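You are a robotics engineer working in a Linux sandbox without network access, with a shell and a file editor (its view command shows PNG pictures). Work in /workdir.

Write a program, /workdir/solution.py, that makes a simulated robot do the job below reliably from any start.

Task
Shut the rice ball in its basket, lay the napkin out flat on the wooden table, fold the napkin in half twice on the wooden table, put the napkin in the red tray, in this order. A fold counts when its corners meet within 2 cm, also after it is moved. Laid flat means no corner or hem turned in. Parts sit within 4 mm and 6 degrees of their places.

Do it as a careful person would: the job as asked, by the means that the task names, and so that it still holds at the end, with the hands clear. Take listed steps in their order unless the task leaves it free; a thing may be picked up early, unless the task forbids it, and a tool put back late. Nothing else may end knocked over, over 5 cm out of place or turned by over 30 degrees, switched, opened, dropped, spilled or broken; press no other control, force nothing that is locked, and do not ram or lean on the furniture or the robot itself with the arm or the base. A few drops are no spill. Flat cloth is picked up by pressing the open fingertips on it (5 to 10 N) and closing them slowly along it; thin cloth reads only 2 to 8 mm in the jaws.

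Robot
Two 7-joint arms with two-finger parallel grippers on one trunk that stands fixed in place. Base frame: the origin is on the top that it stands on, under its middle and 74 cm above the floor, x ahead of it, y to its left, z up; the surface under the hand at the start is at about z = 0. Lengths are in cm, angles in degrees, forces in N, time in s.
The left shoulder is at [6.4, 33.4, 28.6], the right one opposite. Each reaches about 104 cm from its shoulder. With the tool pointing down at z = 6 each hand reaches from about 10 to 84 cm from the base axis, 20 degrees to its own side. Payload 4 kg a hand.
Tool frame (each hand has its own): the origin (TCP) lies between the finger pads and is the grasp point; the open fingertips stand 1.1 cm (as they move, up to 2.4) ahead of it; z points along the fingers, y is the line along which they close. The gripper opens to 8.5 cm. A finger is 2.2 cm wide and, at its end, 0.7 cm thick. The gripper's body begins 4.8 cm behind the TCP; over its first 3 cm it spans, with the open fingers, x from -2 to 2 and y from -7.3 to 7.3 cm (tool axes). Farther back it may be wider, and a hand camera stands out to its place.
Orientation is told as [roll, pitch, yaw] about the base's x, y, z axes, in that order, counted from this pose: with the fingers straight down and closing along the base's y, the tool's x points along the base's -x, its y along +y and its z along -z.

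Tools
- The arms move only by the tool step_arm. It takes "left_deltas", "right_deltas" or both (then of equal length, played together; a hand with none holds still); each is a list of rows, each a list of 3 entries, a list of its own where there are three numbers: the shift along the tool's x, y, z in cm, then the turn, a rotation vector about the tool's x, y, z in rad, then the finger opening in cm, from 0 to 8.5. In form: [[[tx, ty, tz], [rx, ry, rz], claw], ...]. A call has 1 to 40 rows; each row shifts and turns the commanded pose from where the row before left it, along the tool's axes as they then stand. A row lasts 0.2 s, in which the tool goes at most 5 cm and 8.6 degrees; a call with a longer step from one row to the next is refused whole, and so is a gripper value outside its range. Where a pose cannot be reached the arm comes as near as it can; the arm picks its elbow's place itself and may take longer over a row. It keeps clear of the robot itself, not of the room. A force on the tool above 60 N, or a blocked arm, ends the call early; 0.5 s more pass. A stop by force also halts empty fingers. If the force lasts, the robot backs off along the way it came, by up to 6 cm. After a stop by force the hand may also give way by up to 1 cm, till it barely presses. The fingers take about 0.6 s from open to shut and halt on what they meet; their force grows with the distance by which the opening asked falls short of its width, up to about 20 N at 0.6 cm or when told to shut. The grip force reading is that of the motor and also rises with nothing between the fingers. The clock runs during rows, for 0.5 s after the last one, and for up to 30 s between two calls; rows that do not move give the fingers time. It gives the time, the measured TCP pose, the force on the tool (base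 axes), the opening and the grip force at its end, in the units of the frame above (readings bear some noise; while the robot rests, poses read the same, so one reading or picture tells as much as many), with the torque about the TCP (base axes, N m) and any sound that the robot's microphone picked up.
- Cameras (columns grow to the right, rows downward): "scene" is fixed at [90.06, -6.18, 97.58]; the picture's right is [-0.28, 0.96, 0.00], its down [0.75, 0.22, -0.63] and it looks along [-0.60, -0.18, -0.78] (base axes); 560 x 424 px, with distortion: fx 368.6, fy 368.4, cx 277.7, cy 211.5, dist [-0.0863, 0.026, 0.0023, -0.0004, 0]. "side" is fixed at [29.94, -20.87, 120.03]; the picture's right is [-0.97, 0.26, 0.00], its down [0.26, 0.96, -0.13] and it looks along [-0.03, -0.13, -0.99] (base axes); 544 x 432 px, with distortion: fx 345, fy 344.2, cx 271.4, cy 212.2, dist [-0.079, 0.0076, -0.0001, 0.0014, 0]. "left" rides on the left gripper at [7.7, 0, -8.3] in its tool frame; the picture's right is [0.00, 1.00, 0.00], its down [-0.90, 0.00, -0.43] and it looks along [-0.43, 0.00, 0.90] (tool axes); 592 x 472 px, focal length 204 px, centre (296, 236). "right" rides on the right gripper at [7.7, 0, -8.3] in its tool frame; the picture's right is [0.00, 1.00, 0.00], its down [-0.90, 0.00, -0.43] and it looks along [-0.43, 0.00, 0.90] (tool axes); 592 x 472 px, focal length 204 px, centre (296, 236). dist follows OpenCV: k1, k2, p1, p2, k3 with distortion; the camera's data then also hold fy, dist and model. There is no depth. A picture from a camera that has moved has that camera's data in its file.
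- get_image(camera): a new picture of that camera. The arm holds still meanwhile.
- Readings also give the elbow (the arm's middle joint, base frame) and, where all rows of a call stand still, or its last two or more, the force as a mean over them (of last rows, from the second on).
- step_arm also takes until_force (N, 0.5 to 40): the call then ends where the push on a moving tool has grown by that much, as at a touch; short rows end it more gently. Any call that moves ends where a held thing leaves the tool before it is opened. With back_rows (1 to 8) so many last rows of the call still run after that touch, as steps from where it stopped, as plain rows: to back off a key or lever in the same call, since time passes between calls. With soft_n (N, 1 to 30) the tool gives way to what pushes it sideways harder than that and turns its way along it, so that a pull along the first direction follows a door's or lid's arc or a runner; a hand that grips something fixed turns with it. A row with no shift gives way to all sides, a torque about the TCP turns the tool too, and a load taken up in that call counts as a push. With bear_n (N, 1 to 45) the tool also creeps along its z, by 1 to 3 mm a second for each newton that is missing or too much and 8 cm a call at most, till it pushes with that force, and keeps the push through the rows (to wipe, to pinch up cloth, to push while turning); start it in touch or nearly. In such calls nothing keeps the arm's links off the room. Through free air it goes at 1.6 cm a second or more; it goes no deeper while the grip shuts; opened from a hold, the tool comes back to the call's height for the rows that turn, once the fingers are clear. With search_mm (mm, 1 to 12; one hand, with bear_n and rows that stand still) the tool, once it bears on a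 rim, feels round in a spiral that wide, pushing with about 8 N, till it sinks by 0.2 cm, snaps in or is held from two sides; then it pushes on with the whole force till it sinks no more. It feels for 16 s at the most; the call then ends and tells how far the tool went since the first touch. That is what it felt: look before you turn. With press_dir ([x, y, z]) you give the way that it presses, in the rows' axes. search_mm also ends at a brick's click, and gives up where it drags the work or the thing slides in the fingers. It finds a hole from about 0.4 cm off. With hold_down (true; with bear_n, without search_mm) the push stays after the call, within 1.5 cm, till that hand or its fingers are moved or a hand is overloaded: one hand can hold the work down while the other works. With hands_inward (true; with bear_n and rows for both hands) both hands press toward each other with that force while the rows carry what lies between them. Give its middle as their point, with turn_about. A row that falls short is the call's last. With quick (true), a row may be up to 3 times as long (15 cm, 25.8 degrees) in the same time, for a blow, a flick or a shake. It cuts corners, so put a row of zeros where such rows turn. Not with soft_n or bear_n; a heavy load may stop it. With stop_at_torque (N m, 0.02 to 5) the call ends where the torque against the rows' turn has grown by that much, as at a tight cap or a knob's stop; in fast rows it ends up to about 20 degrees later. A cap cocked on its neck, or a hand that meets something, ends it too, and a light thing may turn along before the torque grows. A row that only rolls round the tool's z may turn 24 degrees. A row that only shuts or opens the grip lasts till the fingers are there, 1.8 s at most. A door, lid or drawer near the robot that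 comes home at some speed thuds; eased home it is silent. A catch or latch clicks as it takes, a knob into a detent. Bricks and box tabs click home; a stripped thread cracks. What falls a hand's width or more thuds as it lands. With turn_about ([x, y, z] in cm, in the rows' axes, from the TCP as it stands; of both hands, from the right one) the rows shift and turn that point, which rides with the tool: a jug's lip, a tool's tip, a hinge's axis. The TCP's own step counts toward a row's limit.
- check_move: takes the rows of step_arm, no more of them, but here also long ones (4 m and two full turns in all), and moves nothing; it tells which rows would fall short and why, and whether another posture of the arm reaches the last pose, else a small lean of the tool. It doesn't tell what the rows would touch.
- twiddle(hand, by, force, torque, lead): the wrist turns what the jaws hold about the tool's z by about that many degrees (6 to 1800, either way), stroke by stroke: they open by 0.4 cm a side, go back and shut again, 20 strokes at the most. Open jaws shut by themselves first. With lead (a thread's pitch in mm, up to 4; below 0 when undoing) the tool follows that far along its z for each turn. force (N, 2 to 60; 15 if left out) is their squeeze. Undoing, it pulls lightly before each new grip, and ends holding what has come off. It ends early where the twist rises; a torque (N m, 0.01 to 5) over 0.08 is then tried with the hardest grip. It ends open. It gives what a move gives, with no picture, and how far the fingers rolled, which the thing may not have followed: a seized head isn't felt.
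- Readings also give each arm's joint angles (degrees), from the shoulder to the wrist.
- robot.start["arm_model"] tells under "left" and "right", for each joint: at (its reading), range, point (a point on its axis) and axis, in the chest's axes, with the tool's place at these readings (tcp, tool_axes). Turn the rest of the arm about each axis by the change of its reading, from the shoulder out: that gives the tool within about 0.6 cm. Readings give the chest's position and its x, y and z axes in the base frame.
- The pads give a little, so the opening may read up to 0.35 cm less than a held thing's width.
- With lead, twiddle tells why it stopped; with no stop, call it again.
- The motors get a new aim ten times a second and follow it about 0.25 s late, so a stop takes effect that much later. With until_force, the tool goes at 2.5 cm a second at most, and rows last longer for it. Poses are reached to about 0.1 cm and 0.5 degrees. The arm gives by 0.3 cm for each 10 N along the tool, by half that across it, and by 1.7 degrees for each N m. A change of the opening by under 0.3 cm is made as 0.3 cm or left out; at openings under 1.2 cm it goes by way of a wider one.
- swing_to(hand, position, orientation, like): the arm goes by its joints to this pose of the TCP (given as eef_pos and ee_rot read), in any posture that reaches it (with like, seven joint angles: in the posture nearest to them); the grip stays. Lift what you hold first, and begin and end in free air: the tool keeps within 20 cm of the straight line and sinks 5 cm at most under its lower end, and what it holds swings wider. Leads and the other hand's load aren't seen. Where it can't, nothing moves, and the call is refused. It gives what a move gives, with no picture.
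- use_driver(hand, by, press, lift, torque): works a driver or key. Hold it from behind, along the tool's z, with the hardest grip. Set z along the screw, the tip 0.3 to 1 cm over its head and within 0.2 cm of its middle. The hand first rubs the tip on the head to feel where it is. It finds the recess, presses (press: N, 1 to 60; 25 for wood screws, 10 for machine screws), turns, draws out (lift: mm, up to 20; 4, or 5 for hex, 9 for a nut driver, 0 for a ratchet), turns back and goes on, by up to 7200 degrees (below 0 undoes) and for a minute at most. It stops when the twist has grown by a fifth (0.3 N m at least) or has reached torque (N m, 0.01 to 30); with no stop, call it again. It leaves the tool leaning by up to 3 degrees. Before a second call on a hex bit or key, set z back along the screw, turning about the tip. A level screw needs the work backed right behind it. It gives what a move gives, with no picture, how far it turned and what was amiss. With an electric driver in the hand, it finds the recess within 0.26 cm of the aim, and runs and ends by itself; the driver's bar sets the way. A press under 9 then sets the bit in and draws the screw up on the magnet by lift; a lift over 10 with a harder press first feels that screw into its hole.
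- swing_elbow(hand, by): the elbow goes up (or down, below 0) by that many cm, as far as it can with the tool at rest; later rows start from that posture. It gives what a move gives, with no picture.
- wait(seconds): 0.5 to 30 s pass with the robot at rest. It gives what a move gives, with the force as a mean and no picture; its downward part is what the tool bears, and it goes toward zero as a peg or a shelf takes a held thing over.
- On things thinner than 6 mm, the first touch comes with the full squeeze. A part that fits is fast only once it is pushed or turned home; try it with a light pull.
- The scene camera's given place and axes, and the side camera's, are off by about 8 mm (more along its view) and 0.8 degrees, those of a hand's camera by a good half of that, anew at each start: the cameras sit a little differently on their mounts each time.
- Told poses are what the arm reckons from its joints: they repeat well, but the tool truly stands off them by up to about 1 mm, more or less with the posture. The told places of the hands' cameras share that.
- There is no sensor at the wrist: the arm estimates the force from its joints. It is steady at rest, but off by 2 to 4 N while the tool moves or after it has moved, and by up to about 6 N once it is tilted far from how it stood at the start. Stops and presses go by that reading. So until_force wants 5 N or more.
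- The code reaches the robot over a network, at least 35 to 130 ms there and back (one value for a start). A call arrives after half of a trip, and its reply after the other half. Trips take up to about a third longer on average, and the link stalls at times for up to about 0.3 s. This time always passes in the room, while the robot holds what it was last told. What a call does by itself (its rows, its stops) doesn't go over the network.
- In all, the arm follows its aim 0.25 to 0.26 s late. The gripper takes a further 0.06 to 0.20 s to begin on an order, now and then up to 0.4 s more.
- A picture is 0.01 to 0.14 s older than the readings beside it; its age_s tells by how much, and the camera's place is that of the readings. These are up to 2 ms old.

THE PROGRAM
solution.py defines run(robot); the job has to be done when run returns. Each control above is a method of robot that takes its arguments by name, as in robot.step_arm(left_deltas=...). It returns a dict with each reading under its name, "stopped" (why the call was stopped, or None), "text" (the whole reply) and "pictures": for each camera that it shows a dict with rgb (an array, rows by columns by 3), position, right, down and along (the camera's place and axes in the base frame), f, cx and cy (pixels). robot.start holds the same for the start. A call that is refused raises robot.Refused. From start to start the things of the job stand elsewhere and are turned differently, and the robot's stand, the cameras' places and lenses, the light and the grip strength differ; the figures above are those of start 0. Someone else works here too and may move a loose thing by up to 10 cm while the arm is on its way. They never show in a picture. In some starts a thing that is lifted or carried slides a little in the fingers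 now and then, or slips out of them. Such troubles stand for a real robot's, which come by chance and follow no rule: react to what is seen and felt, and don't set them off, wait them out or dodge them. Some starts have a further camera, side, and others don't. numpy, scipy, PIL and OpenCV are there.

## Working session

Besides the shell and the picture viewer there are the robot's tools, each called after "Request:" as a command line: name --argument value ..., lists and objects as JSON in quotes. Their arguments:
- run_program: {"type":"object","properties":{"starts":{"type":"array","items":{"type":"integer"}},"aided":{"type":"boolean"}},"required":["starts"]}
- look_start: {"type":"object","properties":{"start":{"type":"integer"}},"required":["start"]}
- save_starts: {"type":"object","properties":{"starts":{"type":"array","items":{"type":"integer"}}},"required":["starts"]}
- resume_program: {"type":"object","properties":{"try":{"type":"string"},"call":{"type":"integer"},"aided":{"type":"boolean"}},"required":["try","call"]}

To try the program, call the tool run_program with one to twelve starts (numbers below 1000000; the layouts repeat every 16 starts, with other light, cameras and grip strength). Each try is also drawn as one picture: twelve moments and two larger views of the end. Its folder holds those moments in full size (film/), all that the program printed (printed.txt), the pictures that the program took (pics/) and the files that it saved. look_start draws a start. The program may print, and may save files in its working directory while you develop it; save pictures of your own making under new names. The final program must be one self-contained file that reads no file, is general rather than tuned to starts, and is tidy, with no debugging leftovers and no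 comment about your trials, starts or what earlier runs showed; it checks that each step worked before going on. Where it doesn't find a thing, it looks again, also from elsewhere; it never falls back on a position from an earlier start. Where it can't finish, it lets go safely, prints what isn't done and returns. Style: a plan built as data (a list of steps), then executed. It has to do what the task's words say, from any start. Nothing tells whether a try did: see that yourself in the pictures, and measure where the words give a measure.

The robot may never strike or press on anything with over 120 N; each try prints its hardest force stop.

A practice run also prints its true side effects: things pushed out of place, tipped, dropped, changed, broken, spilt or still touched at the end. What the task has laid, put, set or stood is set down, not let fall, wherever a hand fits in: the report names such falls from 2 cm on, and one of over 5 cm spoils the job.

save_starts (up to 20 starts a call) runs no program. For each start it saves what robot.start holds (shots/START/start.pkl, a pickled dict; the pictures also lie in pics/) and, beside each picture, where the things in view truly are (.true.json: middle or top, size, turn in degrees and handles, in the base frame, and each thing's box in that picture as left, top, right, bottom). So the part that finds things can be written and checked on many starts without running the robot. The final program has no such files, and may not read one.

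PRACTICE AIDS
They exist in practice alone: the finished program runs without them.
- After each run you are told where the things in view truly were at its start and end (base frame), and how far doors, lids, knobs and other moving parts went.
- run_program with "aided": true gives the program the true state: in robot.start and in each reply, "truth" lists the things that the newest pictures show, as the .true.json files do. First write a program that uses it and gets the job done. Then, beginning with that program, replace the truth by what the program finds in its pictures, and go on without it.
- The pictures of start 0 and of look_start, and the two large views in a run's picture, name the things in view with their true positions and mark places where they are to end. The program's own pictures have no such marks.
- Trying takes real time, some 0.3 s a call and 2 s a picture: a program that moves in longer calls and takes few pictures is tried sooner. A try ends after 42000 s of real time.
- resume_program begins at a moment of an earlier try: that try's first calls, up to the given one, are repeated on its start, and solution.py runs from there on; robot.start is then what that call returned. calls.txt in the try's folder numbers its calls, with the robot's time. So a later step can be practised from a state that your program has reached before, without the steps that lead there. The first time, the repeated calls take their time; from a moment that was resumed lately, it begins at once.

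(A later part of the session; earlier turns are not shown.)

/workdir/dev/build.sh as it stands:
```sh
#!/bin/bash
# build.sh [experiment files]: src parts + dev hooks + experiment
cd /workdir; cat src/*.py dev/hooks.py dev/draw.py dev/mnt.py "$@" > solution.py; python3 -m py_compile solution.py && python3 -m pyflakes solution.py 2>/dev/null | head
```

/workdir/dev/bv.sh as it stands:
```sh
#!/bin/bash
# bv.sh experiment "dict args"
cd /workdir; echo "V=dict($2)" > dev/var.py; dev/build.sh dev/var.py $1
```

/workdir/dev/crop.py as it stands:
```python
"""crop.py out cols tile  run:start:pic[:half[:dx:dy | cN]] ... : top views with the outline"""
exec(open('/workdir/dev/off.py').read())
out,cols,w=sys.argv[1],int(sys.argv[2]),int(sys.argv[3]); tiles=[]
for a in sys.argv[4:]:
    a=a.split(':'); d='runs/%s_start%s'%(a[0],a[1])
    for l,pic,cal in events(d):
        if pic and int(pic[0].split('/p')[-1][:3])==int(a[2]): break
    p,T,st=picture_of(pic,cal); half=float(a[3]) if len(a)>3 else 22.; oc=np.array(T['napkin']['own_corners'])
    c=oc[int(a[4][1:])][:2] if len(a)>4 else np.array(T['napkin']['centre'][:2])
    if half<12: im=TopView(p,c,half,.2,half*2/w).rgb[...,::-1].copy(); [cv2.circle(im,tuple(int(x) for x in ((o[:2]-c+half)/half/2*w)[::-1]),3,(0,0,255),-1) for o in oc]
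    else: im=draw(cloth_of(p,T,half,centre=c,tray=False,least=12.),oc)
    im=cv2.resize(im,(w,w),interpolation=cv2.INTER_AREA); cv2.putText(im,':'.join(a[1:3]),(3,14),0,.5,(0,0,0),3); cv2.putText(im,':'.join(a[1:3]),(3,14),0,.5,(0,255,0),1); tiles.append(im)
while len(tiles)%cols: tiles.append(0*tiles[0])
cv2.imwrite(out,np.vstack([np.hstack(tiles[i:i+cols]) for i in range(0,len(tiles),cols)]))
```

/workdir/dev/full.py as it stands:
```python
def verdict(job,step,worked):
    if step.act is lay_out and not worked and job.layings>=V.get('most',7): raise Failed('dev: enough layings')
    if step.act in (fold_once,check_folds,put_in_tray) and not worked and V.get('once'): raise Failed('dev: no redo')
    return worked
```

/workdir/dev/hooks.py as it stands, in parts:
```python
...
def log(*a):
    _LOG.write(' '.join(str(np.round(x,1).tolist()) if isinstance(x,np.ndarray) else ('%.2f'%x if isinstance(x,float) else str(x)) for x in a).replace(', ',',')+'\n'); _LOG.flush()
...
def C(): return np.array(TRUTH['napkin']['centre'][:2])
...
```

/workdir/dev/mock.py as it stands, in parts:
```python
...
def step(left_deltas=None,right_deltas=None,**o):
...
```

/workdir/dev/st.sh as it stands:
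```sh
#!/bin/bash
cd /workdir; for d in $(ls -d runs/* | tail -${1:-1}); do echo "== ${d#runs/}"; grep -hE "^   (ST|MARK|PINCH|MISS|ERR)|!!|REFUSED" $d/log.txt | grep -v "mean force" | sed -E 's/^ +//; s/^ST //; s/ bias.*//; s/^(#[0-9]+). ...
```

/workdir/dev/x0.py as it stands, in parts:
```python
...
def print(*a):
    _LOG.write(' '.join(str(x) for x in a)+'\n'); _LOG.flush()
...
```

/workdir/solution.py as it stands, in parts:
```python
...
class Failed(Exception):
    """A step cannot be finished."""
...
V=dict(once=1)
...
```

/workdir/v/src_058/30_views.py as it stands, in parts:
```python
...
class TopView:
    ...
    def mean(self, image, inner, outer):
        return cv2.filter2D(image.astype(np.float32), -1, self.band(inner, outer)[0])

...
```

```bash
cd /workdir && dev/st.sh | tail -24; grep -E "SIDES|EL |swing" runs/068_start135/log.txt | cut -c1-120
```

```text
MARK abs [[22.9,3.4,0.1],[23.0,3.9,0.1],[58.4,4.2,-0.2],[57.6,4.2,-0.1]]
PINCH [0.18,0.18]
MARK abs [[23.1,3.3,0.1],[23.2,3.8,0.1],[58.5,4.0,1.4],[57.7,4.5,1.6]]
MARK rel held l c2 [-0.0,-0.0,-2.3] l c3 [0.8,-0.0,-2.7]
down 3.6/2.2 (-0.4 0.1|0.1) (-0.2 0.6|0.1) (0.2 -0.1|2.7) (1.8 -0.4|2.9) o0.25 t2.9
MARK rel down l c0 [-1.0,-1.8,-0.5] l c1 [-1.0,-2.1,-0.8] l c2 [-0.3,0.1,-2.3] l c3 [1.2,0.0,-2.6]
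free 1.5/1.5 (-0.1 -0.1|0.1) (0.1 0.1|0.1) (-0.7 -0.1|0.6) (0.7 0.4|1.0) o0.27 t2.3
MARK abs [[22.8,3.6,0.1],[23.0,3.8,0.1],[22.2,3.6,0.6],[23.6,4.1,1.0]]
MARK STEP fold_again True
MISS  [0.3,0.8,1.0,1.1,1.3,1.5] top 2.30 open 0.27
MARK STEP check_folds True
MARK STEP bring_tray True
MISS  [0.3,0.8,1.0,1.1,1.3,1.5] top 2.30 open 0.27
MARK corner right [-0.1,0.4]
PINCH [0.33]
MARK corner left [0.5,-0.6]
PINCH [0.41]
pinched 1.3/1.3 (-0.4 -0.2|0.1) (0.4 -0.1|0.1) (-0.7 0.1|0.3) (0.6 0.3|0.5) o0.16 t5.8
hung 2.6/2.2 (0.8 -0.7|7.7) (1.0 0.2|7.9) (-1.1 -0.2|8.0) (-0.8 0.8|9.2) o0.10 t22.7
MARK held [0.41,0.33]
laid 1.1/1.0 (-0.4 -0.2|0.5) (0.5 -0.1|0.5) (-0.5 0.0|1.0) (0.5 0.0|1.1) o0.16 t6.2
tray 1.4/1.3 (-0.4 -0.4|0.5) (0.6 0.1|0.5) (-0.6 -0.1|1.0) (0.4 0.2|1.2) o0.24 t2.6
MISS  [0.7,0.8,1.1,1.1,1.2,1.4] top 2.60 open 0.24
MARK STEP put_in_tray True
   SIDES [35.0,35.2] [17.5,17.3] fill 1.042
   SIDES [32.6,32.9] [17.5,17.7] fill 1.028
#22 t=439.8 swing R [59.3,-17.2,10.2] [60,0,13] g2.04/0 F[0,-2,0] el[43,-40,47] j7=-132 
#24 t=448.1 swing L [59.2,8.4,10.2] [-60,0,-11] g2.00/0 F[-2,-3,0] el[43,35,49] j7=-133 
#26 t=451.1 swing L [59.2,8.4,10.2] [-60,0,-11] g5.22/0 F[-2,-3,0] el[43,28,48] j7=-128 
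#27 t=452.8 swing R [59.4,-17.2,10.2] [60,0,13] g5.25/0 F[0,-3,-1] el[44,-34,47] j7=-126 
   EL [29,-40] [0.18,0.18]
   EL [16,-34] [0.22,0.18]
   SIDES [16.8,17.6] [16.7,18.4] fill 1.069
#40 t=485.1 swing R [37.0,-36.0,24.0] [0,0,-180] g2.00/0 F[0,1,0] el[10,-34,70] j7=7 
#53 t=505.6 swing R [23.6,-5.3,21.3] [0,3,180] g2.00/0 F[1,-1,0] el[10,-28,70] j7=-63 
   SIDES [17.0,17.7] [16.6,18.4] fill 1.065
#79 t=558.0 swing L [39.2,13.6,21.3] [0,3,-90] g5.00/0 F[0,0,1] el[17,26,69] j7=-122 
   SIDES [16.4,17.2] [17.3,16.8] fill 1.013
```

```bash
cd /workdir && python3 - <<'E'
s=open('dev/hooks.py').read()
s=s.replace("    if step.act in (fold_once,check_folds,put_in_tray) and not worked and V.get('once'): raise Failed('dev: no redo')","    if step.act in (check_folds,put_in_tray) and V.get('once'): return True\n    if step.act is fold_once and not worked and V.get('once') and job.layings>=5: raise Failed('dev: no redo')")
open('dev/hooks.py','w').write(s)
E
cat dev/full.py; dev/bv.sh dev/full.py "once=1"; tail -5 solution.py
```

```text
def verdict(job,step,worked):
    if step.act is lay_out and not worked and job.layings>=V.get('most',7): raise Failed('dev: enough layings')
    if step.act in (fold_once,check_folds,put_in_tray) and not worked and V.get('once'): raise Failed('dev: no redo')
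    return worked
V=dict(once=1)
def verdict(job,step,worked):
    if step.act is lay_out and not worked and job.layings>=V.get('most',7): raise Failed('dev: enough layings')
    if step.act in (fold_once,check_folds,put_in_tray) and not worked and V.get('once'): raise Failed('dev: no redo')
    return worked
```

```bash
cd /workdir && cat > dev/full.py <<'E'
def verdict(job,step,worked):
    if step.act is lay_out and not worked and job.layings>=V.get('most',7): raise Failed('dev: enough layings')
    if step.act in (check_folds,put_in_tray) and V.get('once'): return True
    return worked
E
dev/bv.sh dev/full.py "once=1"; tail -6 solution.py
```

```text
MOUNTS={0: {'left': [0.25, -0.2, -0.4], 'right': [0.3, -0.25, 0.8]}, 1: {'left': [-0.35, 0.0, -0.2], 'right': [0.25, -0.5, -0.3]}, 2: {'left': [0.2, 0.25, -0.1], 'right': [0.45, -0.2, -0.25]}, 3: {'left': [-0.5, 0.45, 0.2], 'right': [-0.2, -0.2, -0.05]}, 4: {'left': [0.4, -0.4, 1.1], 'right': [0.2, -0.3, 1.1]}, 5: {'left': [-0.45, -0.25, -0.7], 'right': [-0.35, -0.7, 0.6]}, 6: {'left': [-0.2, -0.8, -1.55], 'right': [0.0, -0.2, 0.25]}, 7: {'left': [-0.2, 0.5, 1.4], 'right': [-0.3, 0.2, 0.0]}, 12: {'left': [0.2, 0.0, -0.3], 'right': [-0.2, 0.1, 0.15]}, 13: {'left': [0.2, -0.05, 0.6], 'right': [0.6, 0.6, -0.65]}, 14: {'left': [-0.3, -0.7, 0.5], 'right': [0.1, 0.2, 0.7]}, 15: {'left': [0.0, 0.1, 0.3], 'right': [0.15, 0.1, -0.5]}}
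V=dict(once=1)
def verdict(job,step,worked):
    if step.act is lay_out and not worked and job.layings>=V.get('most',7): raise Failed('dev: enough layings')
    if step.act in (check_folds,put_in_tray) and V.get('once'): return True
    return worked
```

Request:
run_program --starts '[144,145,146,147,148,149,150,151,152,153,154,155]' --aided true

```text
start 144: the program ran to its end; ended at 435 s after 215 calls; force stops 0; side effects: none; picture: runs/069_start144/film.png
truly, at the start (base frame, cm): rice basket middle [42.8, -52.2, 4.0], turned 108.0 degrees; sticky rice ball middle [53.8, -67.6, 2.8], turned 100.0 degrees; woven lid middle [36.8, -77.9, 3.7], turned -43.0 degrees; napkin middle [16.2, -72.6, 1.8], its own corners [[19.8, -67.7, 0.1], [25.6, -76.9, 1.8], [16.2, -82.4, 0.1], [0.8, -65.4, 0.2]], 35% lying open; wooden table top [16.5, -22.5, 0.0], turned -90.0 degrees; rice tray top [35.7, 5.5, 0.4], turned 95.0 degrees; rice board middle [45.1, -74.0, 0.5], turned 78.0 degrees; red tray middle [35.7, 5.5, 1.0], turned 95.0 degrees
truly, at the end (base frame, cm): rice basket middle [42.8, -52.2, 4.0], turned 108.0 degrees; sticky rice ball middle [41.8, -52.2, 5.6], turned 100.0 degrees; woven lid middle [42.7, -52.2, 7.6], turned -42.0 degrees; napkin middle [30.3, -16.3, 0.4], its own corners [[22.9, -8.4, 0.1], [22.5, -8.1, 0.2], [22.5, -6.7, 0.2], [21.7, -7.6, 0.5]], 26% lying open; wooden table top [16.5, -22.5, 0.0], turned -90.0 degrees; rice tray top [35.7, 5.7, 0.4], turned 95.0 degrees; red tray middle [35.7, 5.7, 1.0], turned 95.0 degrees
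Done.

start 145: the program ran to its end; ended at 455 s after 233 calls; force stops 0; side effects: none; picture: runs/069_start145/film.png
truly, at the start (base frame, cm): rice basket middle [45.5, -45.8, 4.0], turned -148.0 degrees; sticky rice ball middle [55.3, -66.9, 2.2], turned -6.0 degrees; woven lid middle [43.1, -77.4, 3.6], turned -57.0 degrees; napkin middle [18.8, -71.6, 1.8], its own corners [[21.5, -67.8, 0.1], [28.6, -72.0, 2.2], [21.7, -83.9, 0.1], [6.1, -66.1, 0.1]], 37% lying open; wooden table top [16.5, -17.5, 0.0], turned -90.0 degrees; rice tray top [38.3, 9.1, 0.4], turned 78.0 degrees; red tray middle [38.3, 9.1, 1.0], turned 78.0 degrees; rice board middle [47.2, -65.7, 0.5], turned 82.0 degrees; salad leaflet middle [11.1, -114.0, 13.3], turned 90.0 degrees
truly, at the end (base frame, cm): rice basket middle [45.6, -45.6, 4.0], turned -147.0 degrees; sticky rice ball middle [45.4, -45.7, 5.6], turned -4.0 degrees; woven lid middle [45.4, -45.7, 7.6], turned -56.0 degrees; napkin middle [30.8, -11.3, 0.3], its own corners [[24.0, -2.1, 0.1], [24.0, -1.8, 0.5], [22.4, -2.3, 0.3], [22.1, -2.7, 0.3]], 26% lying open; wooden table top [16.5, -17.5, 0.0], turned -90.0 degrees; rice tray top [38.4, 9.1, 0.4], turned 78.0 degrees; red tray middle [38.4, 9.1, 1.0], turned 78.0 degrees; rice board middle [47.2, -65.7, 0.5], turned 82.0 degrees
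Done.

start 146: the program ran to its end; ended at 438 s after 237 calls; force stops 0; side effects: none; picture: runs/069_start146/film.png
truly, at the start (base frame, cm): rice basket middle [43.6, -55.7, 4.0], turned 107.0 degrees; sticky rice ball middle [36.9, -66.2, 2.2], turned 1.0 degrees; woven lid middle [37.5, -85.1, 3.6], turned 150.0 degrees; napkin middle [15.5, -86.2, 1.7], its own corners [[20.6, -82.9, 0.1], [25.5, -90.4, 0.8], [16.0, -95.5, 0.1], [3.2, -81.4, 0.1]], 33% lying open; wooden table top [16.5, -27.5, 0.0], turned -90.0 degrees; rice tray top [37.8, -6.6, 0.4], turned 113.0 degrees; red tray middle [37.8, -6.6, 1.0], turned 113.0 degrees
truly, at the end (base frame, cm): rice basket middle [43.7, -55.7, 4.0], turned 107.0 degrees; sticky rice ball middle [43.8, -55.6, 5.6], turned 1.0 degrees; woven lid middle [43.8, -55.7, 7.6], turned 150.0 degrees; napkin middle [39.0, -7.1, 1.1], its own corners [[32.0, -1.1, 0.5], [30.3, -4.3, 0.5], [27.6, -3.1, 2.1], [28.3, -2.8, 2.3]], 25% lying open; wooden table top [16.5, -27.5, 0.0], turned -90.0 degrees; rice tray top [37.8, -6.6, 0.4], turned 113.0 degrees; red tray middle [37.8, -6.6, 1.0], turned 113.0 degrees
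Done.

start 147: the program ran to its end; ended at 444 s after 225 calls; force stops 0; side effects: none; picture: runs/069_start147/film.png
truly, at the start (base frame, cm): rice basket middle [45.6, -49.8, 4.0], turned -93.0 degrees; sticky rice ball middle [44.6, -64.0, 3.2], turned -109.0 degrees; woven lid middle [38.7, -77.8, 3.9], turned 124.0 degrees; napkin middle [20.2, -77.7, 1.7], its own corners [[24.9, -76.5, 0.1], [29.3, -81.7, 1.8], [21.9, -93.3, 0.1], [5.9, -72.1, 0.1]], 34% lying open; wooden table top [16.5, -22.5, 0.0], turned -90.0 degrees; rice tray top [35.6, 5.2, 0.4], turned 79.0 degrees; red tray middle [35.6, 5.2, 1.0], turned 79.0 degrees; rice board middle [41.5, -69.5, 0.5], turned 90.0 degrees
truly, at the end (base frame, cm): rice basket middle [46.0, -50.6, 4.0], turned -90.0 degrees; sticky rice ball middle [46.0, -50.5, 5.6], turned -107.0 degrees; woven lid middle [46.0, -50.7, 7.6], turned 124.0 degrees; napkin middle [36.0, 5.4, 1.4], its own corners [[28.7, 12.6, 0.5], [33.9, 16.5, 0.5], [33.2, 16.8, 0.5], [32.8, 15.5, 1.2]], 22% lying open; wooden table top [16.5, -22.5, 0.0], turned -90.0 degrees; rice tray top [35.7, 5.2, 0.4], turned 78.0 degrees; red tray middle [35.7, 5.2, 1.0], turned 78.0 degrees; rice board middle [41.5, -69.5, 0.5], turned 90.0 degrees
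Done.

start 148: the program ran to its end; ended at 627 s after 322 calls; force stops 0; side effects: none; picture: runs/069_start148/film.png
truly, at the start (base frame, cm): rice basket middle [45.1, -48.1, 4.0], turned -150.0 degrees; sticky rice ball middle [50.7, -67.6, 3.2], turned 161.0 degrees; woven lid middle [36.2, -75.2, 3.6], turned -65.0 degrees; napkin middle [14.9, -74.9, 1.8], its own corners [[19.9, -73.4, 0.1], [23.1, -81.4, 1.1], [11.8, -81.0, 0.1], [7.8, -62.1, 0.1]], 28% lying open; wooden table top [16.5, -22.5, 0.0], turned -90.0 degrees; rice tray top [36.0, -0.3, 0.4], turned 78.0 degrees; red tray middle [36.0, -0.3, 1.0], turned 78.0 degrees
truly, at the end (base frame, cm): rice basket middle [45.2, -48.0, 4.0], turned -150.0 degrees; sticky rice ball middle [45.2, -47.6, 5.6], turned 162.0 degrees; woven lid middle [45.2, -48.0, 7.6], turned -64.0 degrees; napkin middle [37.3, -1.1, 1.1], its own corners [[32.1, 8.7, 0.7], [31.3, 8.4, 0.8], [32.3, 9.8, 0.5], [33.4, 9.3, 0.7]], 24% lying open; wooden table top [16.5, -22.5, 0.0], turned -90.0 degrees; rice tray top [35.9, -0.3, 0.4], turned 79.0 degrees; red tray middle [35.9, -0.3, 1.0], turned 79.0 degrees; rice board middle [46.0, -71.7, 0.5], turned 74.0 degrees
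Done.

start 149: the program ran to its end; ended at 494 s after 256 calls; force stops 0; side effects: none; picture: runs/069_start149/film.png
truly, at the start (base frame, cm): rice basket middle [50.1, -52.0, 4.0], turned 79.0 degrees; sticky rice ball middle [44.7, -42.6, 2.2], turned 94.0 degrees; woven lid middle [44.7, -75.7, 4.0], turned -74.0 degrees; napkin middle [19.8, -77.2, 1.8], its own corners [[23.5, -72.8, 0.1], [30.3, -80.8, 1.0], [21.9, -85.2, 0.1], [5.3, -68.8, 0.1]], 34% lying open; wooden table top [16.5, -22.5, 0.0], turned -90.0 degrees; rice tray top [33.1, 2.3, 0.4], turned 67.0 degrees; red tray middle [33.1, 2.3, 1.0], turned 67.0 degrees; rice board middle [43.1, -69.9, 0.5], turned 85.0 degrees
truly, at the end (base frame, cm): rice basket middle [50.0, -51.9, 4.0], turned 79.0 degrees; sticky rice ball middle [49.9, -51.8, 5.6], turned 96.0 degrees; woven lid middle [50.1, -51.9, 7.6], turned -74.0 degrees; napkin middle [33.5, 1.8, 0.8], its own corners [[30.6, 13.9, 0.5], [30.1, 13.5, 0.5], [31.5, 12.9, 1.0], [32.2, 12.2, 1.3]], 25% lying open; wooden table top [16.5, -22.5, 0.0], turned -90.0 degrees; rice tray top [33.3, 2.3, 0.4], turned 67.0 degrees; red tray middle [33.3, 2.3, 1.0], turned 67.0 degrees; rice board middle [43.1, -69.9, 0.5], turned 85.0 degrees
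Done.

start 150: the program ran to its end; ended at 482 s after 245 calls; force stops 0; side effects: none; picture: runs/069_start150/film.png
truly, at the start (base frame, cm): rice basket middle [46.8, -57.5, 4.0], turned 9.0 degrees; sticky rice ball middle [45.7, -91.1, 2.7], turned 2.0 degrees; woven lid middle [34.7, -87.6, 3.5], turned 172.0 degrees; napkin middle [17.7, -86.9, 1.8], its own corners [[21.8, -85.5, 0.1], [27.7, -91.3, 1.3], [16.7, -94.3, 0.1], [7.3, -73.9, 0.1]], 34% lying open; wooden table top [16.5, -27.5, 0.0], turned -90.0 degrees; rice tray top [37.0, -2.8, 0.4], turned 107.0 degrees; red tray middle [37.0, -2.8, 1.0], turned 107.0 degrees
truly, at the end (base frame, cm): rice basket middle [46.7, -57.5, 4.0], turned 9.0 degrees; sticky rice ball middle [46.2, -56.7, 5.6], turned 9.0 degrees; woven lid middle [46.7, -57.5, 7.6], turned 172.0 degrees; napkin middle [38.9, -2.7, 1.1], its own corners [[27.3, 1.4, 0.5], [27.6, 0.7, 0.6], [29.7, 3.6, 0.5], [29.8, 3.4, 0.6]], 24% lying open; wooden table top [16.5, -27.5, 0.0], turned -90.0 degrees; rice tray top [37.0, -2.4, 0.4], turned 107.0 degrees; red tray middle [37.0, -2.4, 1.0], turned 107.0 degrees
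Done.

start 151: the program ran to its end; ended at 785 s after 410 calls; force stops 0; side effects: none; picture: runs/069_start151/film.png
truly, at the start (base frame, cm): rice basket middle [46.9, -50.3, 4.0], turned -159.0 degrees; sticky rice ball middle [43.5, -64.8, 3.2], turned -84.0 degrees; woven lid middle [37.4, -82.7, 3.6], turned 156.0 degrees; napkin middle [11.8, -75.6, 1.5], its own corners [[15.7, -74.7, 0.1], [19.5, -83.1, 0.9], [7.5, -87.1, 0.1], [5.0, -62.4, 0.1]], 31% lying open; wooden table top [16.5, -22.5, 0.0], turned -90.0 degrees; rice tray top [33.0, 5.8, 0.4], turned 71.0 degrees; red tray middle [33.0, 5.8, 1.0], turned 71.0 degrees; rice board middle [44.2, -73.2, 0.5], turned 76.0 degrees
truly, at the end (base frame, cm): rice basket middle [47.1, -50.3, 4.0], turned -159.0 degrees; sticky rice ball middle [46.9, -50.1, 5.6], turned -87.0 degrees; woven lid middle [47.1, -50.4, 7.6], turned 160.0 degrees; napkin middle [33.5, 4.1, 1.5], its own corners [[27.6, 13.5, 0.5], [27.9, 13.6, 0.8], [27.6, 14.1, 0.6], [31.2, 14.6, 0.5]], 23% lying open; wooden table top [16.5, -22.5, 0.0], turned -90.0 degrees; rice tray top [33.0, 5.7, 0.4], turned 71.0 degrees; red tray middle [33.0, 5.7, 1.0], turned 71.0 degrees; rice board middle [44.2, -73.2, 0.5], turned 76.0 degrees
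Done.

start 152: the program ran to its end; ended at 464 s after 240 calls; force stops 0; side effects: none; picture: runs/069_start152/film.png
truly, at the start (base frame, cm): rice basket middle [43.1, -49.0, 4.0], turned 123.0 degrees; sticky rice ball middle [48.7, -63.7, 3.2], turned 20.0 degrees; woven lid middle [40.3, -83.8, 3.6], turned 51.0 degrees; napkin middle [21.2, -77.9, 1.6], its own corners [[25.7, -77.8, 0.1], [26.7, -87.9, 1.8], [17.1, -89.8, 0.1], [12.7, -62.8, 0.3]], 36% lying open; wooden table top [16.5, -22.5, 0.0], turned -90.0 degrees; rice tray top [35.8, 3.7, 0.4], turned 58.0 degrees; rice board middle [43.3, -70.4, 0.5], turned 82.0 degrees; red tray middle [35.8, 3.7, 1.0], turned 58.0 degrees
truly, at the end (base frame, cm): rice basket middle [43.1, -49.0, 4.0], turned 123.0 degrees; sticky rice ball middle [43.1, -49.0, 5.6], turned 18.0 degrees; woven lid middle [43.0, -49.1, 7.6], turned 51.0 degrees; napkin middle [36.9, 3.1, 1.4], its own corners [[33.9, 14.3, 0.6], [36.1, 13.7, 1.0], [33.5, 13.6, 0.7], [34.3, 12.1, 0.9]], 23% lying open; wooden table top [16.5, -22.5, 0.0], turned -90.0 degrees; rice tray top [35.9, 4.0, 0.4], turned 59.0 degrees; red tray middle [35.9, 4.0, 1.0], turned 59.0 degrees; rice board middle [43.3, -70.3, 0.5], turned 82.0 degrees
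Done.

start 153: the program ran to its end; ended at 413 s after 226 calls; force stops 0; side effects: none; picture: runs/069_start153/film.png
truly, at the start (base frame, cm): rice basket middle [47.6, -50.3, 4.0], turned 71.0 degrees; sticky rice ball middle [34.3, -62.6, 2.8], turned 140.0 degrees; woven lid middle [42.9, -81.6, 3.7], turned -61.0 degrees; napkin middle [22.9, -78.9, 1.9], its own corners [[25.2, -76.0, 0.1], [30.3, -81.4, 0.1], [21.2, -89.6, 0.1], [10.5, -69.2, 0.1]], 33% lying open; wooden table top [16.5, -22.5, 0.0], turned -90.0 degrees; rice tray top [39.4, 4.1, 0.4], turned 102.0 degrees; rice board middle [41.2, -69.9, 0.5], turned 90.0 degrees; red tray middle [39.4, 4.1, 1.0], turned 102.0 degrees
truly, at the end (base frame, cm): rice basket middle [47.7, -50.2, 4.0], turned 72.0 degrees; sticky rice ball middle [48.5, -50.1, 5.6], turned 147.0 degrees; woven lid middle [47.7, -50.2, 7.6], turned -63.0 degrees; napkin middle [40.7, 4.4, 1.2], its own corners [[30.3, 11.3, 0.5], [31.5, 11.4, 0.6], [31.5, 11.2, 0.5], [40.6, 1.4, 1.2]], 23% lying open; wooden table top [16.5, -22.5, 0.0], turned -90.0 degrees; rice tray top [39.2, 4.4, 0.4], turned 102.0 degrees; red tray middle [39.2, 4.4, 1.0], turned 102.0 degrees; rice board middle [41.2, -69.8, 0.5], turned 90.0 degrees
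Done.

start 154: the program ran to its end; ended at 627 s after 313 calls; force stops 0; side effects: none; picture: runs/069_start154/film.png
truly, at the start (base frame, cm): rice basket middle [46.6, -53.7, 4.0], turned -172.0 degrees; sticky rice ball middle [38.7, -68.2, 2.3], turned -171.0 degrees; woven lid middle [38.1, -87.2, 3.6], turned -131.0 degrees; napkin middle [19.4, -83.9, 1.7], its own corners [[22.5, -81.3, 0.1], [30.0, -86.2, 1.6], [20.4, -93.1, 0.1], [5.0, -76.0, 0.1]], 32% lying open; wooden table top [16.5, -27.5, 0.0], turned -90.0 degrees; rice tray top [39.9, -0.4, 0.4], turned 92.0 degrees; red tray middle [39.9, -0.4, 1.0], turned 92.0 degrees; rice board middle [45.1, -75.5, 0.5], turned 78.0 degrees
truly, at the end (base frame, cm): rice basket middle [46.5, -53.6, 4.0], turned -171.0 degrees; sticky rice ball middle [46.6, -53.6, 5.6], turned -171.0 degrees; woven lid middle [46.4, -53.6, 7.6], turned -132.0 degrees; napkin middle [37.9, -17.7, 0.9], its own corners [[55.1, -12.1, 0.5], [53.5, -21.0, 0.1], [20.9, -29.4, 0.1], [24.6, -9.5, 0.1]], 38% lying open; wooden table top [16.5, -27.5, 0.0], turned -90.0 degrees; rice tray top [39.8, -0.7, 0.4], turned 91.0 degrees; red tray middle [39.8, -0.7, 1.0], turned 91.0 degrees
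Not done (dev: enough layings): lay the napkin out flat; fold the napkin in half; slide the napkin's end over the table's edge; fold the napkin in half again; check both folds; bring the tray; put the napkin in the tray; slide the tray back.

start 155: the program ran to its end; ended at 426 s after 222 calls; force stops 0; side effects: none; picture: runs/069_start155/film.png
truly, at the start (base frame, cm): rice basket middle [43.1, -51.7, 4.0], turned 162.0 degrees; sticky rice ball middle [46.4, -71.5, 2.2], turned 29.0 degrees; woven lid middle [33.0, -87.1, 3.6], turned -70.0 degrees; napkin middle [10.0, -80.6, 1.8], its own corners [[14.1, -78.3, 0.1], [18.7, -86.1, 0.8], [10.5, -91.1, 0.1], [-2.4, -70.8, 0.1]], 28% lying open; wooden table top [11.5, -27.5, 0.0], turned -90.0 degrees; rice tray top [31.5, -5.9, 0.4], turned 81.0 degrees; red tray middle [31.5, -5.9, 1.0], turned 81.0 degrees
truly, at the end (base frame, cm): rice basket middle [43.1, -51.5, 4.0], turned 163.0 degrees; sticky rice ball middle [43.2, -51.5, 5.6], turned 33.0 degrees; woven lid middle [43.0, -51.4, 7.6], turned -71.0 degrees; napkin middle [21.7, -25.9, 0.5], its own corners [[16.8, -16.1, 0.1], [16.3, -15.7, 0.7], [15.6, -15.5, 0.8], [14.4, -19.4, 0.9]], 26% lying open; wooden table top [11.5, -27.5, 0.0], turned -90.0 degrees; rice tray top [31.8, -5.7, 0.4], turned 81.0 degrees; red tray middle [31.8, -5.7, 1.0], turned 81.0 degrees
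Done.
```

```bash
cd /workdir; for s in 144 145 146 147 148 149 150 151 152 153 154 155; do echo "== $s $(grep -E '^STEP' runs/069_start$s/log.txt | tail -n +6 | awk '{printf "%s%s@%s ", substr($2,1,6),($3=="True"?"+":"-"),$6}')"; grep -E "^   (ST (strip|slid|free|pinched|tray)|MARK axis)" runs/069_start$s/log.txt | cut -c7-120; done
```

```text
== 144 lay_ou-@111 lay_ou+@136 fold_o+@156 slide_+@170 fold_a+@186 check_-@190 bring_+@201 put_in-@203 return+@214 
K axis 1
strip 35.7/35.7 (-17.6 -0.1|0.1) (-17.8 0.1|1.4) (17.6 0.4|0.6) (17.9 -0.4|0.6) o0.50 t1.6
slid 35.4/35.3 (-17.5 -0.3|0.1) (-17.6 -0.1|1.5) (17.5 0.9|-0.4) (17.7 0.1|-0.7) o0.49 t1.5
free 2.2/2.2 (0.4 -0.8|0.1) (0.1 -0.2|0.1) (-0.1 1.4|0.3) (-0.8 0.3|0.5) o0.27 t1.8
== 145 lay_ou-@129 lay_ou+@161 fold_o+@181 slide_+@188 fold_a+@204 check_-@208 bring_+@219 put_in-@221 return+@232 
K axis 1
strip 35.7/35.7 (-17.8 0.0|0.1) (-17.7 -0.2|1.8) (17.7 0.6|0.1) (17.9 0.0|0.1) o0.49 t1.8
slid 34.5/34.4 (-17.2 -0.1|0.1) (-17.1 -0.3|1.8) (17.2 0.7|-1.6) (17.1 0.1|-2.0) o0.48 t1.8
free 2.1/2.1 (0.8 0.1|0.1) (0.8 0.5|0.5) (-0.8 -0.1|0.3) (-1.1 -0.5|0.3) o0.26 t1.5
== 146 make_r+@78 lay_ou+@134 fold_o+@157 slide_+@166 fold_a+@182 check_+@186 bring_+@197 put_in+@225 return+@236 
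K axis 0
strip 35.8/35.8 (-17.6 -0.3|0.1) (-17.9 0.1|0.1) (17.5 0.1|0.1) (18.0 -0.1|0.1) o0.50 t1.4
slid 35.2/35.2 (-17.2 -0.5|0.1) (-17.6 -0.1|0.1) (17.2 0.4|-0.3) (17.6 0.1|-0.7) o0.50 t1.2
free 1.7/1.7 (0.6 0.1|0.1) (0.3 0.5|0.2) (-0.4 -0.1|0.2) (-1.1 -0.2|0.1) o0.26 t1.6
pinched 1.6/1.6 (0.7 0.0|0.1) (0.7 0.3|0.2) (-0.7 -0.1|0.2) (-0.7 -0.5|0.3) o0.17 t5.3
tray 5.2/4.9 (3.5 0.0|0.5) (0.6 -2.2|0.5) (-1.4 0.0|2.1) (-0.6 -0.1|2.2) o0.24 t2.8
== 147 lay_ou+@121 fold_o+@141 slide_+@155 fold_a+@171 check_+@175 bring_+@186 put_in-@214 return+@224 
K axis 1
strip 36.2/36.2 (-17.2 -0.5|0.1) (-18.0 0.4|0.1) (17.1 0.5|1.1) (18.2 -1.0|0.1) o0.50 t2.2
slid 35.2/35.2 (-16.8 -0.4|0.1) (-17.2 0.4|0.1) (18.0 0.5|-0.5) (16.8 -0.8|-2.7) o0.49 t1.2
free 1.4/1.3 (0.4 -0.2|0.1) (-0.2 0.2|0.1) (-0.2 0.4|0.2) (0.2 -0.8|0.9) o0.27 t1.3
pinched 1.4/1.2 (0.2 -0.2|0.1) (-0.0 0.2|0.1) (-0.2 0.2|0.1) (0.1 -1.0|0.8) o0.17 t5.3
tray 6.5/6.5 (-3.7 -4.1|0.5) (0.8 0.6|0.5) (0.1 0.9|0.5) (-0.1 -0.6|1.1) o0.21 t4.3
== 148 lay_ou-@132 lay_ou-@161 lay_ou-@190 lay_ou+@225 fold_o+@245 slide_+@252 fold_a+@268 check_+@272 bring_+@283 put_in-@311 return+@321 
K axis 0
strip 35.6/35.6 (17.5 0.1|0.6) (17.5 0.1|0.1) (-18.1 -0.4|0.1) (-17.6 -0.1|0.1) o0.51 t1.4
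slid 35.5/35.5 (17.6 0.5|0.0) (17.2 0.5|-1.0) (-17.9 -0.8|0.1) (-17.2 -0.5|0.1) o0.50 t0.9
free 1.3/1.0 (-0.1 0.0|0.1) (-0.6 0.0|0.9) (0.1 -0.1|0.1) (0.4 0.3|0.1) o0.26 t1.6
pinched 1.0/0.9 (0.1 -0.1|0.3) (-0.1 -0.5|0.5) (-0.1 0.2|0.1) (0.6 0.1|0.2) o0.17 t5.4
tray 2.3/2.3 (-0.0 -0.4|0.7) (-0.8 -0.9|0.8) (0.1 0.7|0.5) (1.2 0.4|0.7) o0.24 t3.9
== 149 lay_ou-@131 lay_ou+@155 fold_o+@177 slide_+@186 fold_a+@202 check_+@206 bring_+@217 put_in+@245 return+@255 
K axis 0
strip 35.5/35.5 (-17.8 -0.1|0.1) (-17.7 0.3|0.1) (17.7 0.1|0.1) (17.7 -0.4|0.1) o0.51 t1.3
slid 34.6/34.6 (-17.4 -0.2|0.1) (-17.1 0.1|0.1) (17.2 0.4|-1.4) (17.0 -0.1|-1.6) o0.49 t0.8
free 1.4/1.2 (-0.6 -0.2|0.1) (-0.4 0.2|0.1) (0.5 0.1|0.6) (0.4 -0.2|1.1) o0.26 t1.4
pinched 2.0/1.9 (-1.0 -0.1|0.1) (-0.7 0.1|0.1) (0.6 0.1|0.5) (0.9 -0.4|0.8) o0.17 t5.5
tray 2.6/2.5 (-0.6 0.6|0.5) (-0.9 0.0|0.6) (0.6 0.0|1.1) (1.6 -0.5|1.3) o0.25 t2.8
== 150 lay_ou-@120 lay_ou+@145 fold_o+@167 slide_+@174 fold_a+@190 check_+@195 bring_+@206 put_in+@234 return+@244 
K axis 0
strip 35.4/35.4 (17.6 0.3|0.6) (17.7 0.0|0.1) (-17.7 -0.3|0.1) (-17.6 0.0|0.1) o0.50 t1.3
slid 35.2/35.2 (17.7 0.7|-0.2) (17.4 0.4|-0.8) (-17.5 -0.7|0.1) (-17.4 -0.4|0.1) o0.50 t1.0
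free 2.4/2.3 (-0.8 -0.3|0.1) (-0.9 -0.5|0.8) (0.9 0.3|0.1) (1.1 0.7|0.1) o0.27 t1.5
pinched 3.5/3.5 (-1.6 -0.1|0.1) (-1.4 -0.6|0.2) (1.5 0.1|0.1) (1.9 0.4|0.1) o0.17 t5.3
tray 3.6/3.6 (-1.6 -0.5|0.5) (-1.5 -1.3|0.6) (1.5 0.7|0.5) (1.5 0.5|0.6) o0.22 t3.8
== 151 lay_ou-@119 lay_ou-@150 lay_ou-@181 lay_ou-@213 lay_ou-@247 lay_ou-@276 lay_ou+@312 fold_o+@332 slide_+@339 fold_a+@355 check_+@359 bring_+@370 put_in-@398 return+@409 
K axis 1
strip 35.6/35.6 (-18.0 -0.1|0.1) (17.5 0.1|0.1) (17.6 0.9|0.1) (-17.6 -0.5|0.2) o0.51 t1.6
slid 35.5/35.5 (-17.9 -0.0|0.1) (17.5 0.1|-0.6) (17.6 0.9|-0.6) (-17.4 -0.3|0.2) o0.51 t1.5
free 3.0/2.9 (0.9 0.3|0.1) (-0.9 -1.0|1.0) (-0.9 -0.3|1.2) (1.2 1.0|0.1) o0.28 t1.7
pinched 3.5/3.5 (0.9 0.3|0.1) (-1.1 -1.2|0.3) (-0.9 -0.3|0.2) (2.1 0.4|0.1) o0.17 t6.2
tray 3.9/3.9 (-0.2 -0.4|0.5) (0.2 -0.2|0.8) (-0.2 0.2|0.6) (3.1 1.8|0.5) o0.22 t4.7
== 152 lay_ou-@110 lay_ou+@136 fold_o+@156 slide_+@170 fold_a+@186 check_+@190 bring_+@201 put_in+@229 return+@239 
K axis 1
strip 35.2/35.2 (-16.7 0.2|0.1) (-16.8 -0.2|0.6) (18.4 0.4|1.4) (16.7 -1.3|1.0) o0.50 t1.7
slid 35.1/35.1 (-16.7 0.2|0.1) (-16.8 -0.2|0.7) (18.3 1.0|0.5) (16.7 -0.7|0.6) o0.50 t1.1
free 2.5/2.5 (0.1 1.0|0.2) (-0.1 0.7|0.6) (-0.8 -0.7|0.2) (0.2 -1.5|0.5) o0.26 t1.7
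pinched 2.7/2.7 (0.3 0.9|0.2) (0.4 0.6|0.6) (-1.3 -0.6|0.2) (-0.3 -1.6|0.4) o0.17 t5.7
tray 2.5/2.5 (-0.9 0.3|0.6) (1.4 1.0|1.0) (-0.7 -0.4|0.8) (0.7 -1.4|0.9) o0.22 t4.2
== 153 lay_ou+@122 fold_o+@142 slide_+@156 fold_a+@172 check_+@176 bring_+@187 put_in+@215 return+@225 
K axis 1
strip 36.1/36.1 (17.2 0.1|0.8) (-17.8 0.6|0.1) (-17.2 -0.1|0.1) (18.2 -2.2|0.1) o0.49 t2.7
slid 35.8/35.8 (17.4 0.5|0.5) (-17.8 0.2|0.1) (-17.4 -0.2|0.1) (17.9 -1.8|-0.9) o0.50 t1.3
free 17.0/16.9 (-1.0 0.6|0.1) (-0.3 0.2|0.1) (0.3 -0.2|0.1) (9.5 -12.7|1.4) o0.26 t2.3
pinched 15.3/14.7 (-1.1 0.6|0.1) (-0.1 0.1|0.1) (0.2 -0.1|0.1) (7.1 -11.6|4.5) o0.17 t5.6
tray 14.4/14.3 (-1.2 0.2|0.5) (0.0 0.1|0.6) (0.0 -0.2|0.5) (6.8 -11.7|1.2) o0.23 t3.7
== 154 lay_ou-@98 lay_ou-@113 lay_ou-@151 lay_ou+@176 fold_o-@198 lay_ou-@238 lay_ou-@276 lay_ou-@301 
K axis 0
strip 35.5/35.5 (-17.6 -0.2|0.4) (-17.7 0.2|0.6) (17.8 0.2|0.1) (17.6 -0.9|0.1) o0.50 t1.5
== 155 lay_ou+@132 fold_o+@152 slide_+@170 fold_a+@186 check_-@193 bring_+@205 put_in-@209 return+@221 
K axis 1
strip 36.0/36.0 (-17.2 0.0|0.1) (-17.9 0.0|0.8) (17.2 0.9|0.8) (18.1 -1.4|0.1) o0.50 t2.3
slid 35.3/35.3 (-16.9 0.0|0.1) (-17.4 0.0|0.8) (17.9 1.0|0.0) (16.9 -0.8|-2.3) o0.49 t2.3
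free 4.6/4.5 (0.8 -0.3|0.1) (0.3 0.4|0.2) (-0.3 0.3|0.2) (-0.8 -4.0|0.9) o0.26 t2.3
```

```bash
cd /workdir && cat > dev/t16.py <<'E'
import re,sys,glob,numpy as np
for d in sorted(glob.glob('runs/%s_start*'%sys.argv[1])):
    L=open(d+'/log.txt').read().split('\n')
    ab=[np.array(eval(l.split('abs ')[1])) for l in L if 'MARK abs' in l]
    if len(ab)<3: continue
    s,h,f=ab[-3:]; fr=np.argsort(-s[:,0])[:2]; re_=np.argsort(s[:,0])[:2]
    fr=fr[np.argsort(s[fr,2]+0*s[fr,1])] if False else fr
    print(d[-3:],'rear',s[re_,:2].mean(0).round(1),'moved@held',(h-s)[re_,:2].mean(0).round(1),'@free',(f-s)[re_,:2].mean(0).round(1),'top-rear0',(f[fr,:2].mean(0)-s[re_,:2].mean(0)).round(1),'front',s[fr].tolist())
    print('    ',[l.strip()[9:] for l in L if 'MARK rel held' in l][-1],'|',[l.strip() for l in L if l.startswith('   PINCH') and 'bias' not in l][-1],'|',[l.strip()[11:] for l in L if 'MARK shift' in l][-1],[l.strip()[5:] for l in L if 'MARK edge' in l][-1])
E
python3 dev/t16.py 069
```

```text
144 rear [23.6 -2.5] moved@held [0.1 0. ] @free [-0.4  0. ] top-rear0 [-1.1  1.4] front [[58.8, -2.2, -0.7], [58.6, -1.4, -0.4]]
     held l c2 [-0.3,0.0,-3.0] l c3 [-0.7,0.1,-2.1] | PINCH [0.22,0.32] | 0.11 [58.5,-1.7] [58.8,-19.3] edge -0.15
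145 rear [23.6 -2.6] moved@held [0.1 0.1] @free [0.2 0.8] top-rear0 [-1.5  0.2] front [[58.0, -1.7, -1.6], [57.9, -2.3, -2.0]]
     held l c2 [-0.2,0.0,-2.4] l c3 [-0.0,0.1,-1.5] | PINCH [0.26,0.26] | 0.32 [58.5,-1.6] [58.9,-19.7] edge 0.08
146 rear [22.8 -2.3] moved@held [0. 0.] @free [0.  0.4] top-rear0 [-1.2 -0. ] front [[57.9, -1.9, -0.7], [57.5, -1.6, -0.3]]
     held l c2 [0.6,-0.1,-3.0] l c3 [0.1,-0.1,-2.7] | PINCH [0.21,0.21] | 0.26 [58.2,-2.0] [58.5,-19.5] edge -0.36
147 rear [23.8 -2.3] moved@held [0. 0.] @free [-0.2 -0.2] top-rear0 [-0.2 -0.4] front [[58.7, -1.8, -0.5], [57.5, -3.1, -2.7]]
     held l c2 [-0.3,-0.0,-2.5] l c3 [0.3,-0.0,-0.5] | PINCH [0.24,0.24] | -0.25 [59.1,-1.5] [59.0,-19.3] edge -0.18
148 rear [22.7 -2.8] moved@held [0.7 0.2] @free [0.8 0.4] top-rear0 [0.2 0.4] front [[57.9, -1.6, 0.0], [57.5, -1.6, -1.0]]
     held l c0 [0.3,-0.0,-2.5] l c1 [0.5,0.1,-2.2] | PINCH [0.25,0.2] | 0.22 [58.7,-1.4] [58.4,-19.4] edge -0.15
149 rear [23.5 -2.3] moved@held [0. 0.] @free [0.  0.3] top-rear0 [1.  0.2] front [[57.9, -1.9, -1.4], [57.7, -2.4, -1.6]]
     held l c2 [0.3,-0.1,-2.7] l c3 [0.6,0.1,-2.0] | PINCH [0.23,0.19] | -0.24 [59.7,-2.0] [59.1,-20.1] edge 0.19
150 rear [22.8 -2.6] moved@held [1.7 0.6] @free [1.7 0.8] top-rear0 [-0.2 -0.1] front [[58.0, -1.4, -0.2], [57.7, -1.7, -0.8]]
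     held l c0 [0.2,-0.1,-2.1] l c1 [0.3,-0.0,-2.0] | PINCH [0.19,0.19] | 0.16 [58.8,-1.4] [58.9,-19.4] edge 0.02
151 rear [23.4 -2.8] moved@held [0.1 0. ] @free [0.1 0.5] top-rear0 [-1.9 -0.8] front [[58.7, -1.8, -0.6], [58.6, -2.6, -0.6]]
     held l c1 [-0.5,0.1,-1.6] l c2 [-0.6,-0.0,-2.5] | PINCH [0.24,0.29] | 0.35 [58.4,-1.5] [58.5,-19.2] edge -0.20
152 rear [23.2 -2.5] moved@held [0.4 0. ] @free [0.5 0.4] top-rear0 [ 0.2 -1.5] front [[58.3, -1.5, 0.5], [56.7, -3.2, 0.6]]
     held l c2 [-0.0,0.1,-2.7] l c3 [1.2,0.1,-0.8] | PINCH [0.24,0.2] | 0.09 [58.9,-1.7] [58.8,-19.6] edge -0.02
153 rear [23.3 -2.8] moved@held [ 0.9 -0.1] @free [ 0.8 -0.2] top-rear0 [ 5.1 -6.2] front [[58.8, -4.5, -0.9], [58.2, -2.2, 0.5]]
     held l c0 [0.2,-0.1,-2.5] l c3 [-0.9,1.3,1.0] | PINCH [0.16,0.29] | 0.21 [58.8,-2.2] [58.4,-20.0] edge -0.14
155 rear [18.8 -2.8] moved@held [ 0.2 -0.1] @free [0.2 0.4] top-rear0 [-0.9 -1.5] front [[53.8, -1.8, 0.0], [52.8, -3.6, -2.3]]
     held l c2 [-0.5,-0.1,-2.9] l c3 [-0.1,-0.1,0.6] | PINCH [0.24,0.33] | -0.03 [53.9,-1.7] [53.7,-19.7] edge -0.19
```

```bash
cd /workdir && python3 - <<'E'
import re,glob
A=[];B=[];C=[]
for s in (144,145,146,147,148,149,150,151,152,153,155):
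    L=open('runs/069_start%d/log.txt'%s).read().split('\n')
    def pic_before(tag):
        i=max(k for k,l in enumerate(L) if l.startswith('STEP '+tag))
        return [int(l[1:].split()[0]) for l in L[:i] if re.match(r'#\d+ pic',l)][-1]
    A.append('069:%d:%d:21'%(s,pic_before('slide_to_edge'))); B.append('069:%d:%d:13'%(s,pic_before('check_folds'))); C.append('069:%d:%d:15'%(s,pic_before('put_in_tray')))
open('v/A','w').write(' '.join(A)); open('v/B','w').write(' '.join(B)); open('v/C','w').write(' '.join(C))
E
python3 dev/crop.py v/a.png 4 340 $(cat v/B); python3 dev/crop.py v/b.png 4 340 $(cat v/C)
```

```text
(no output)
```

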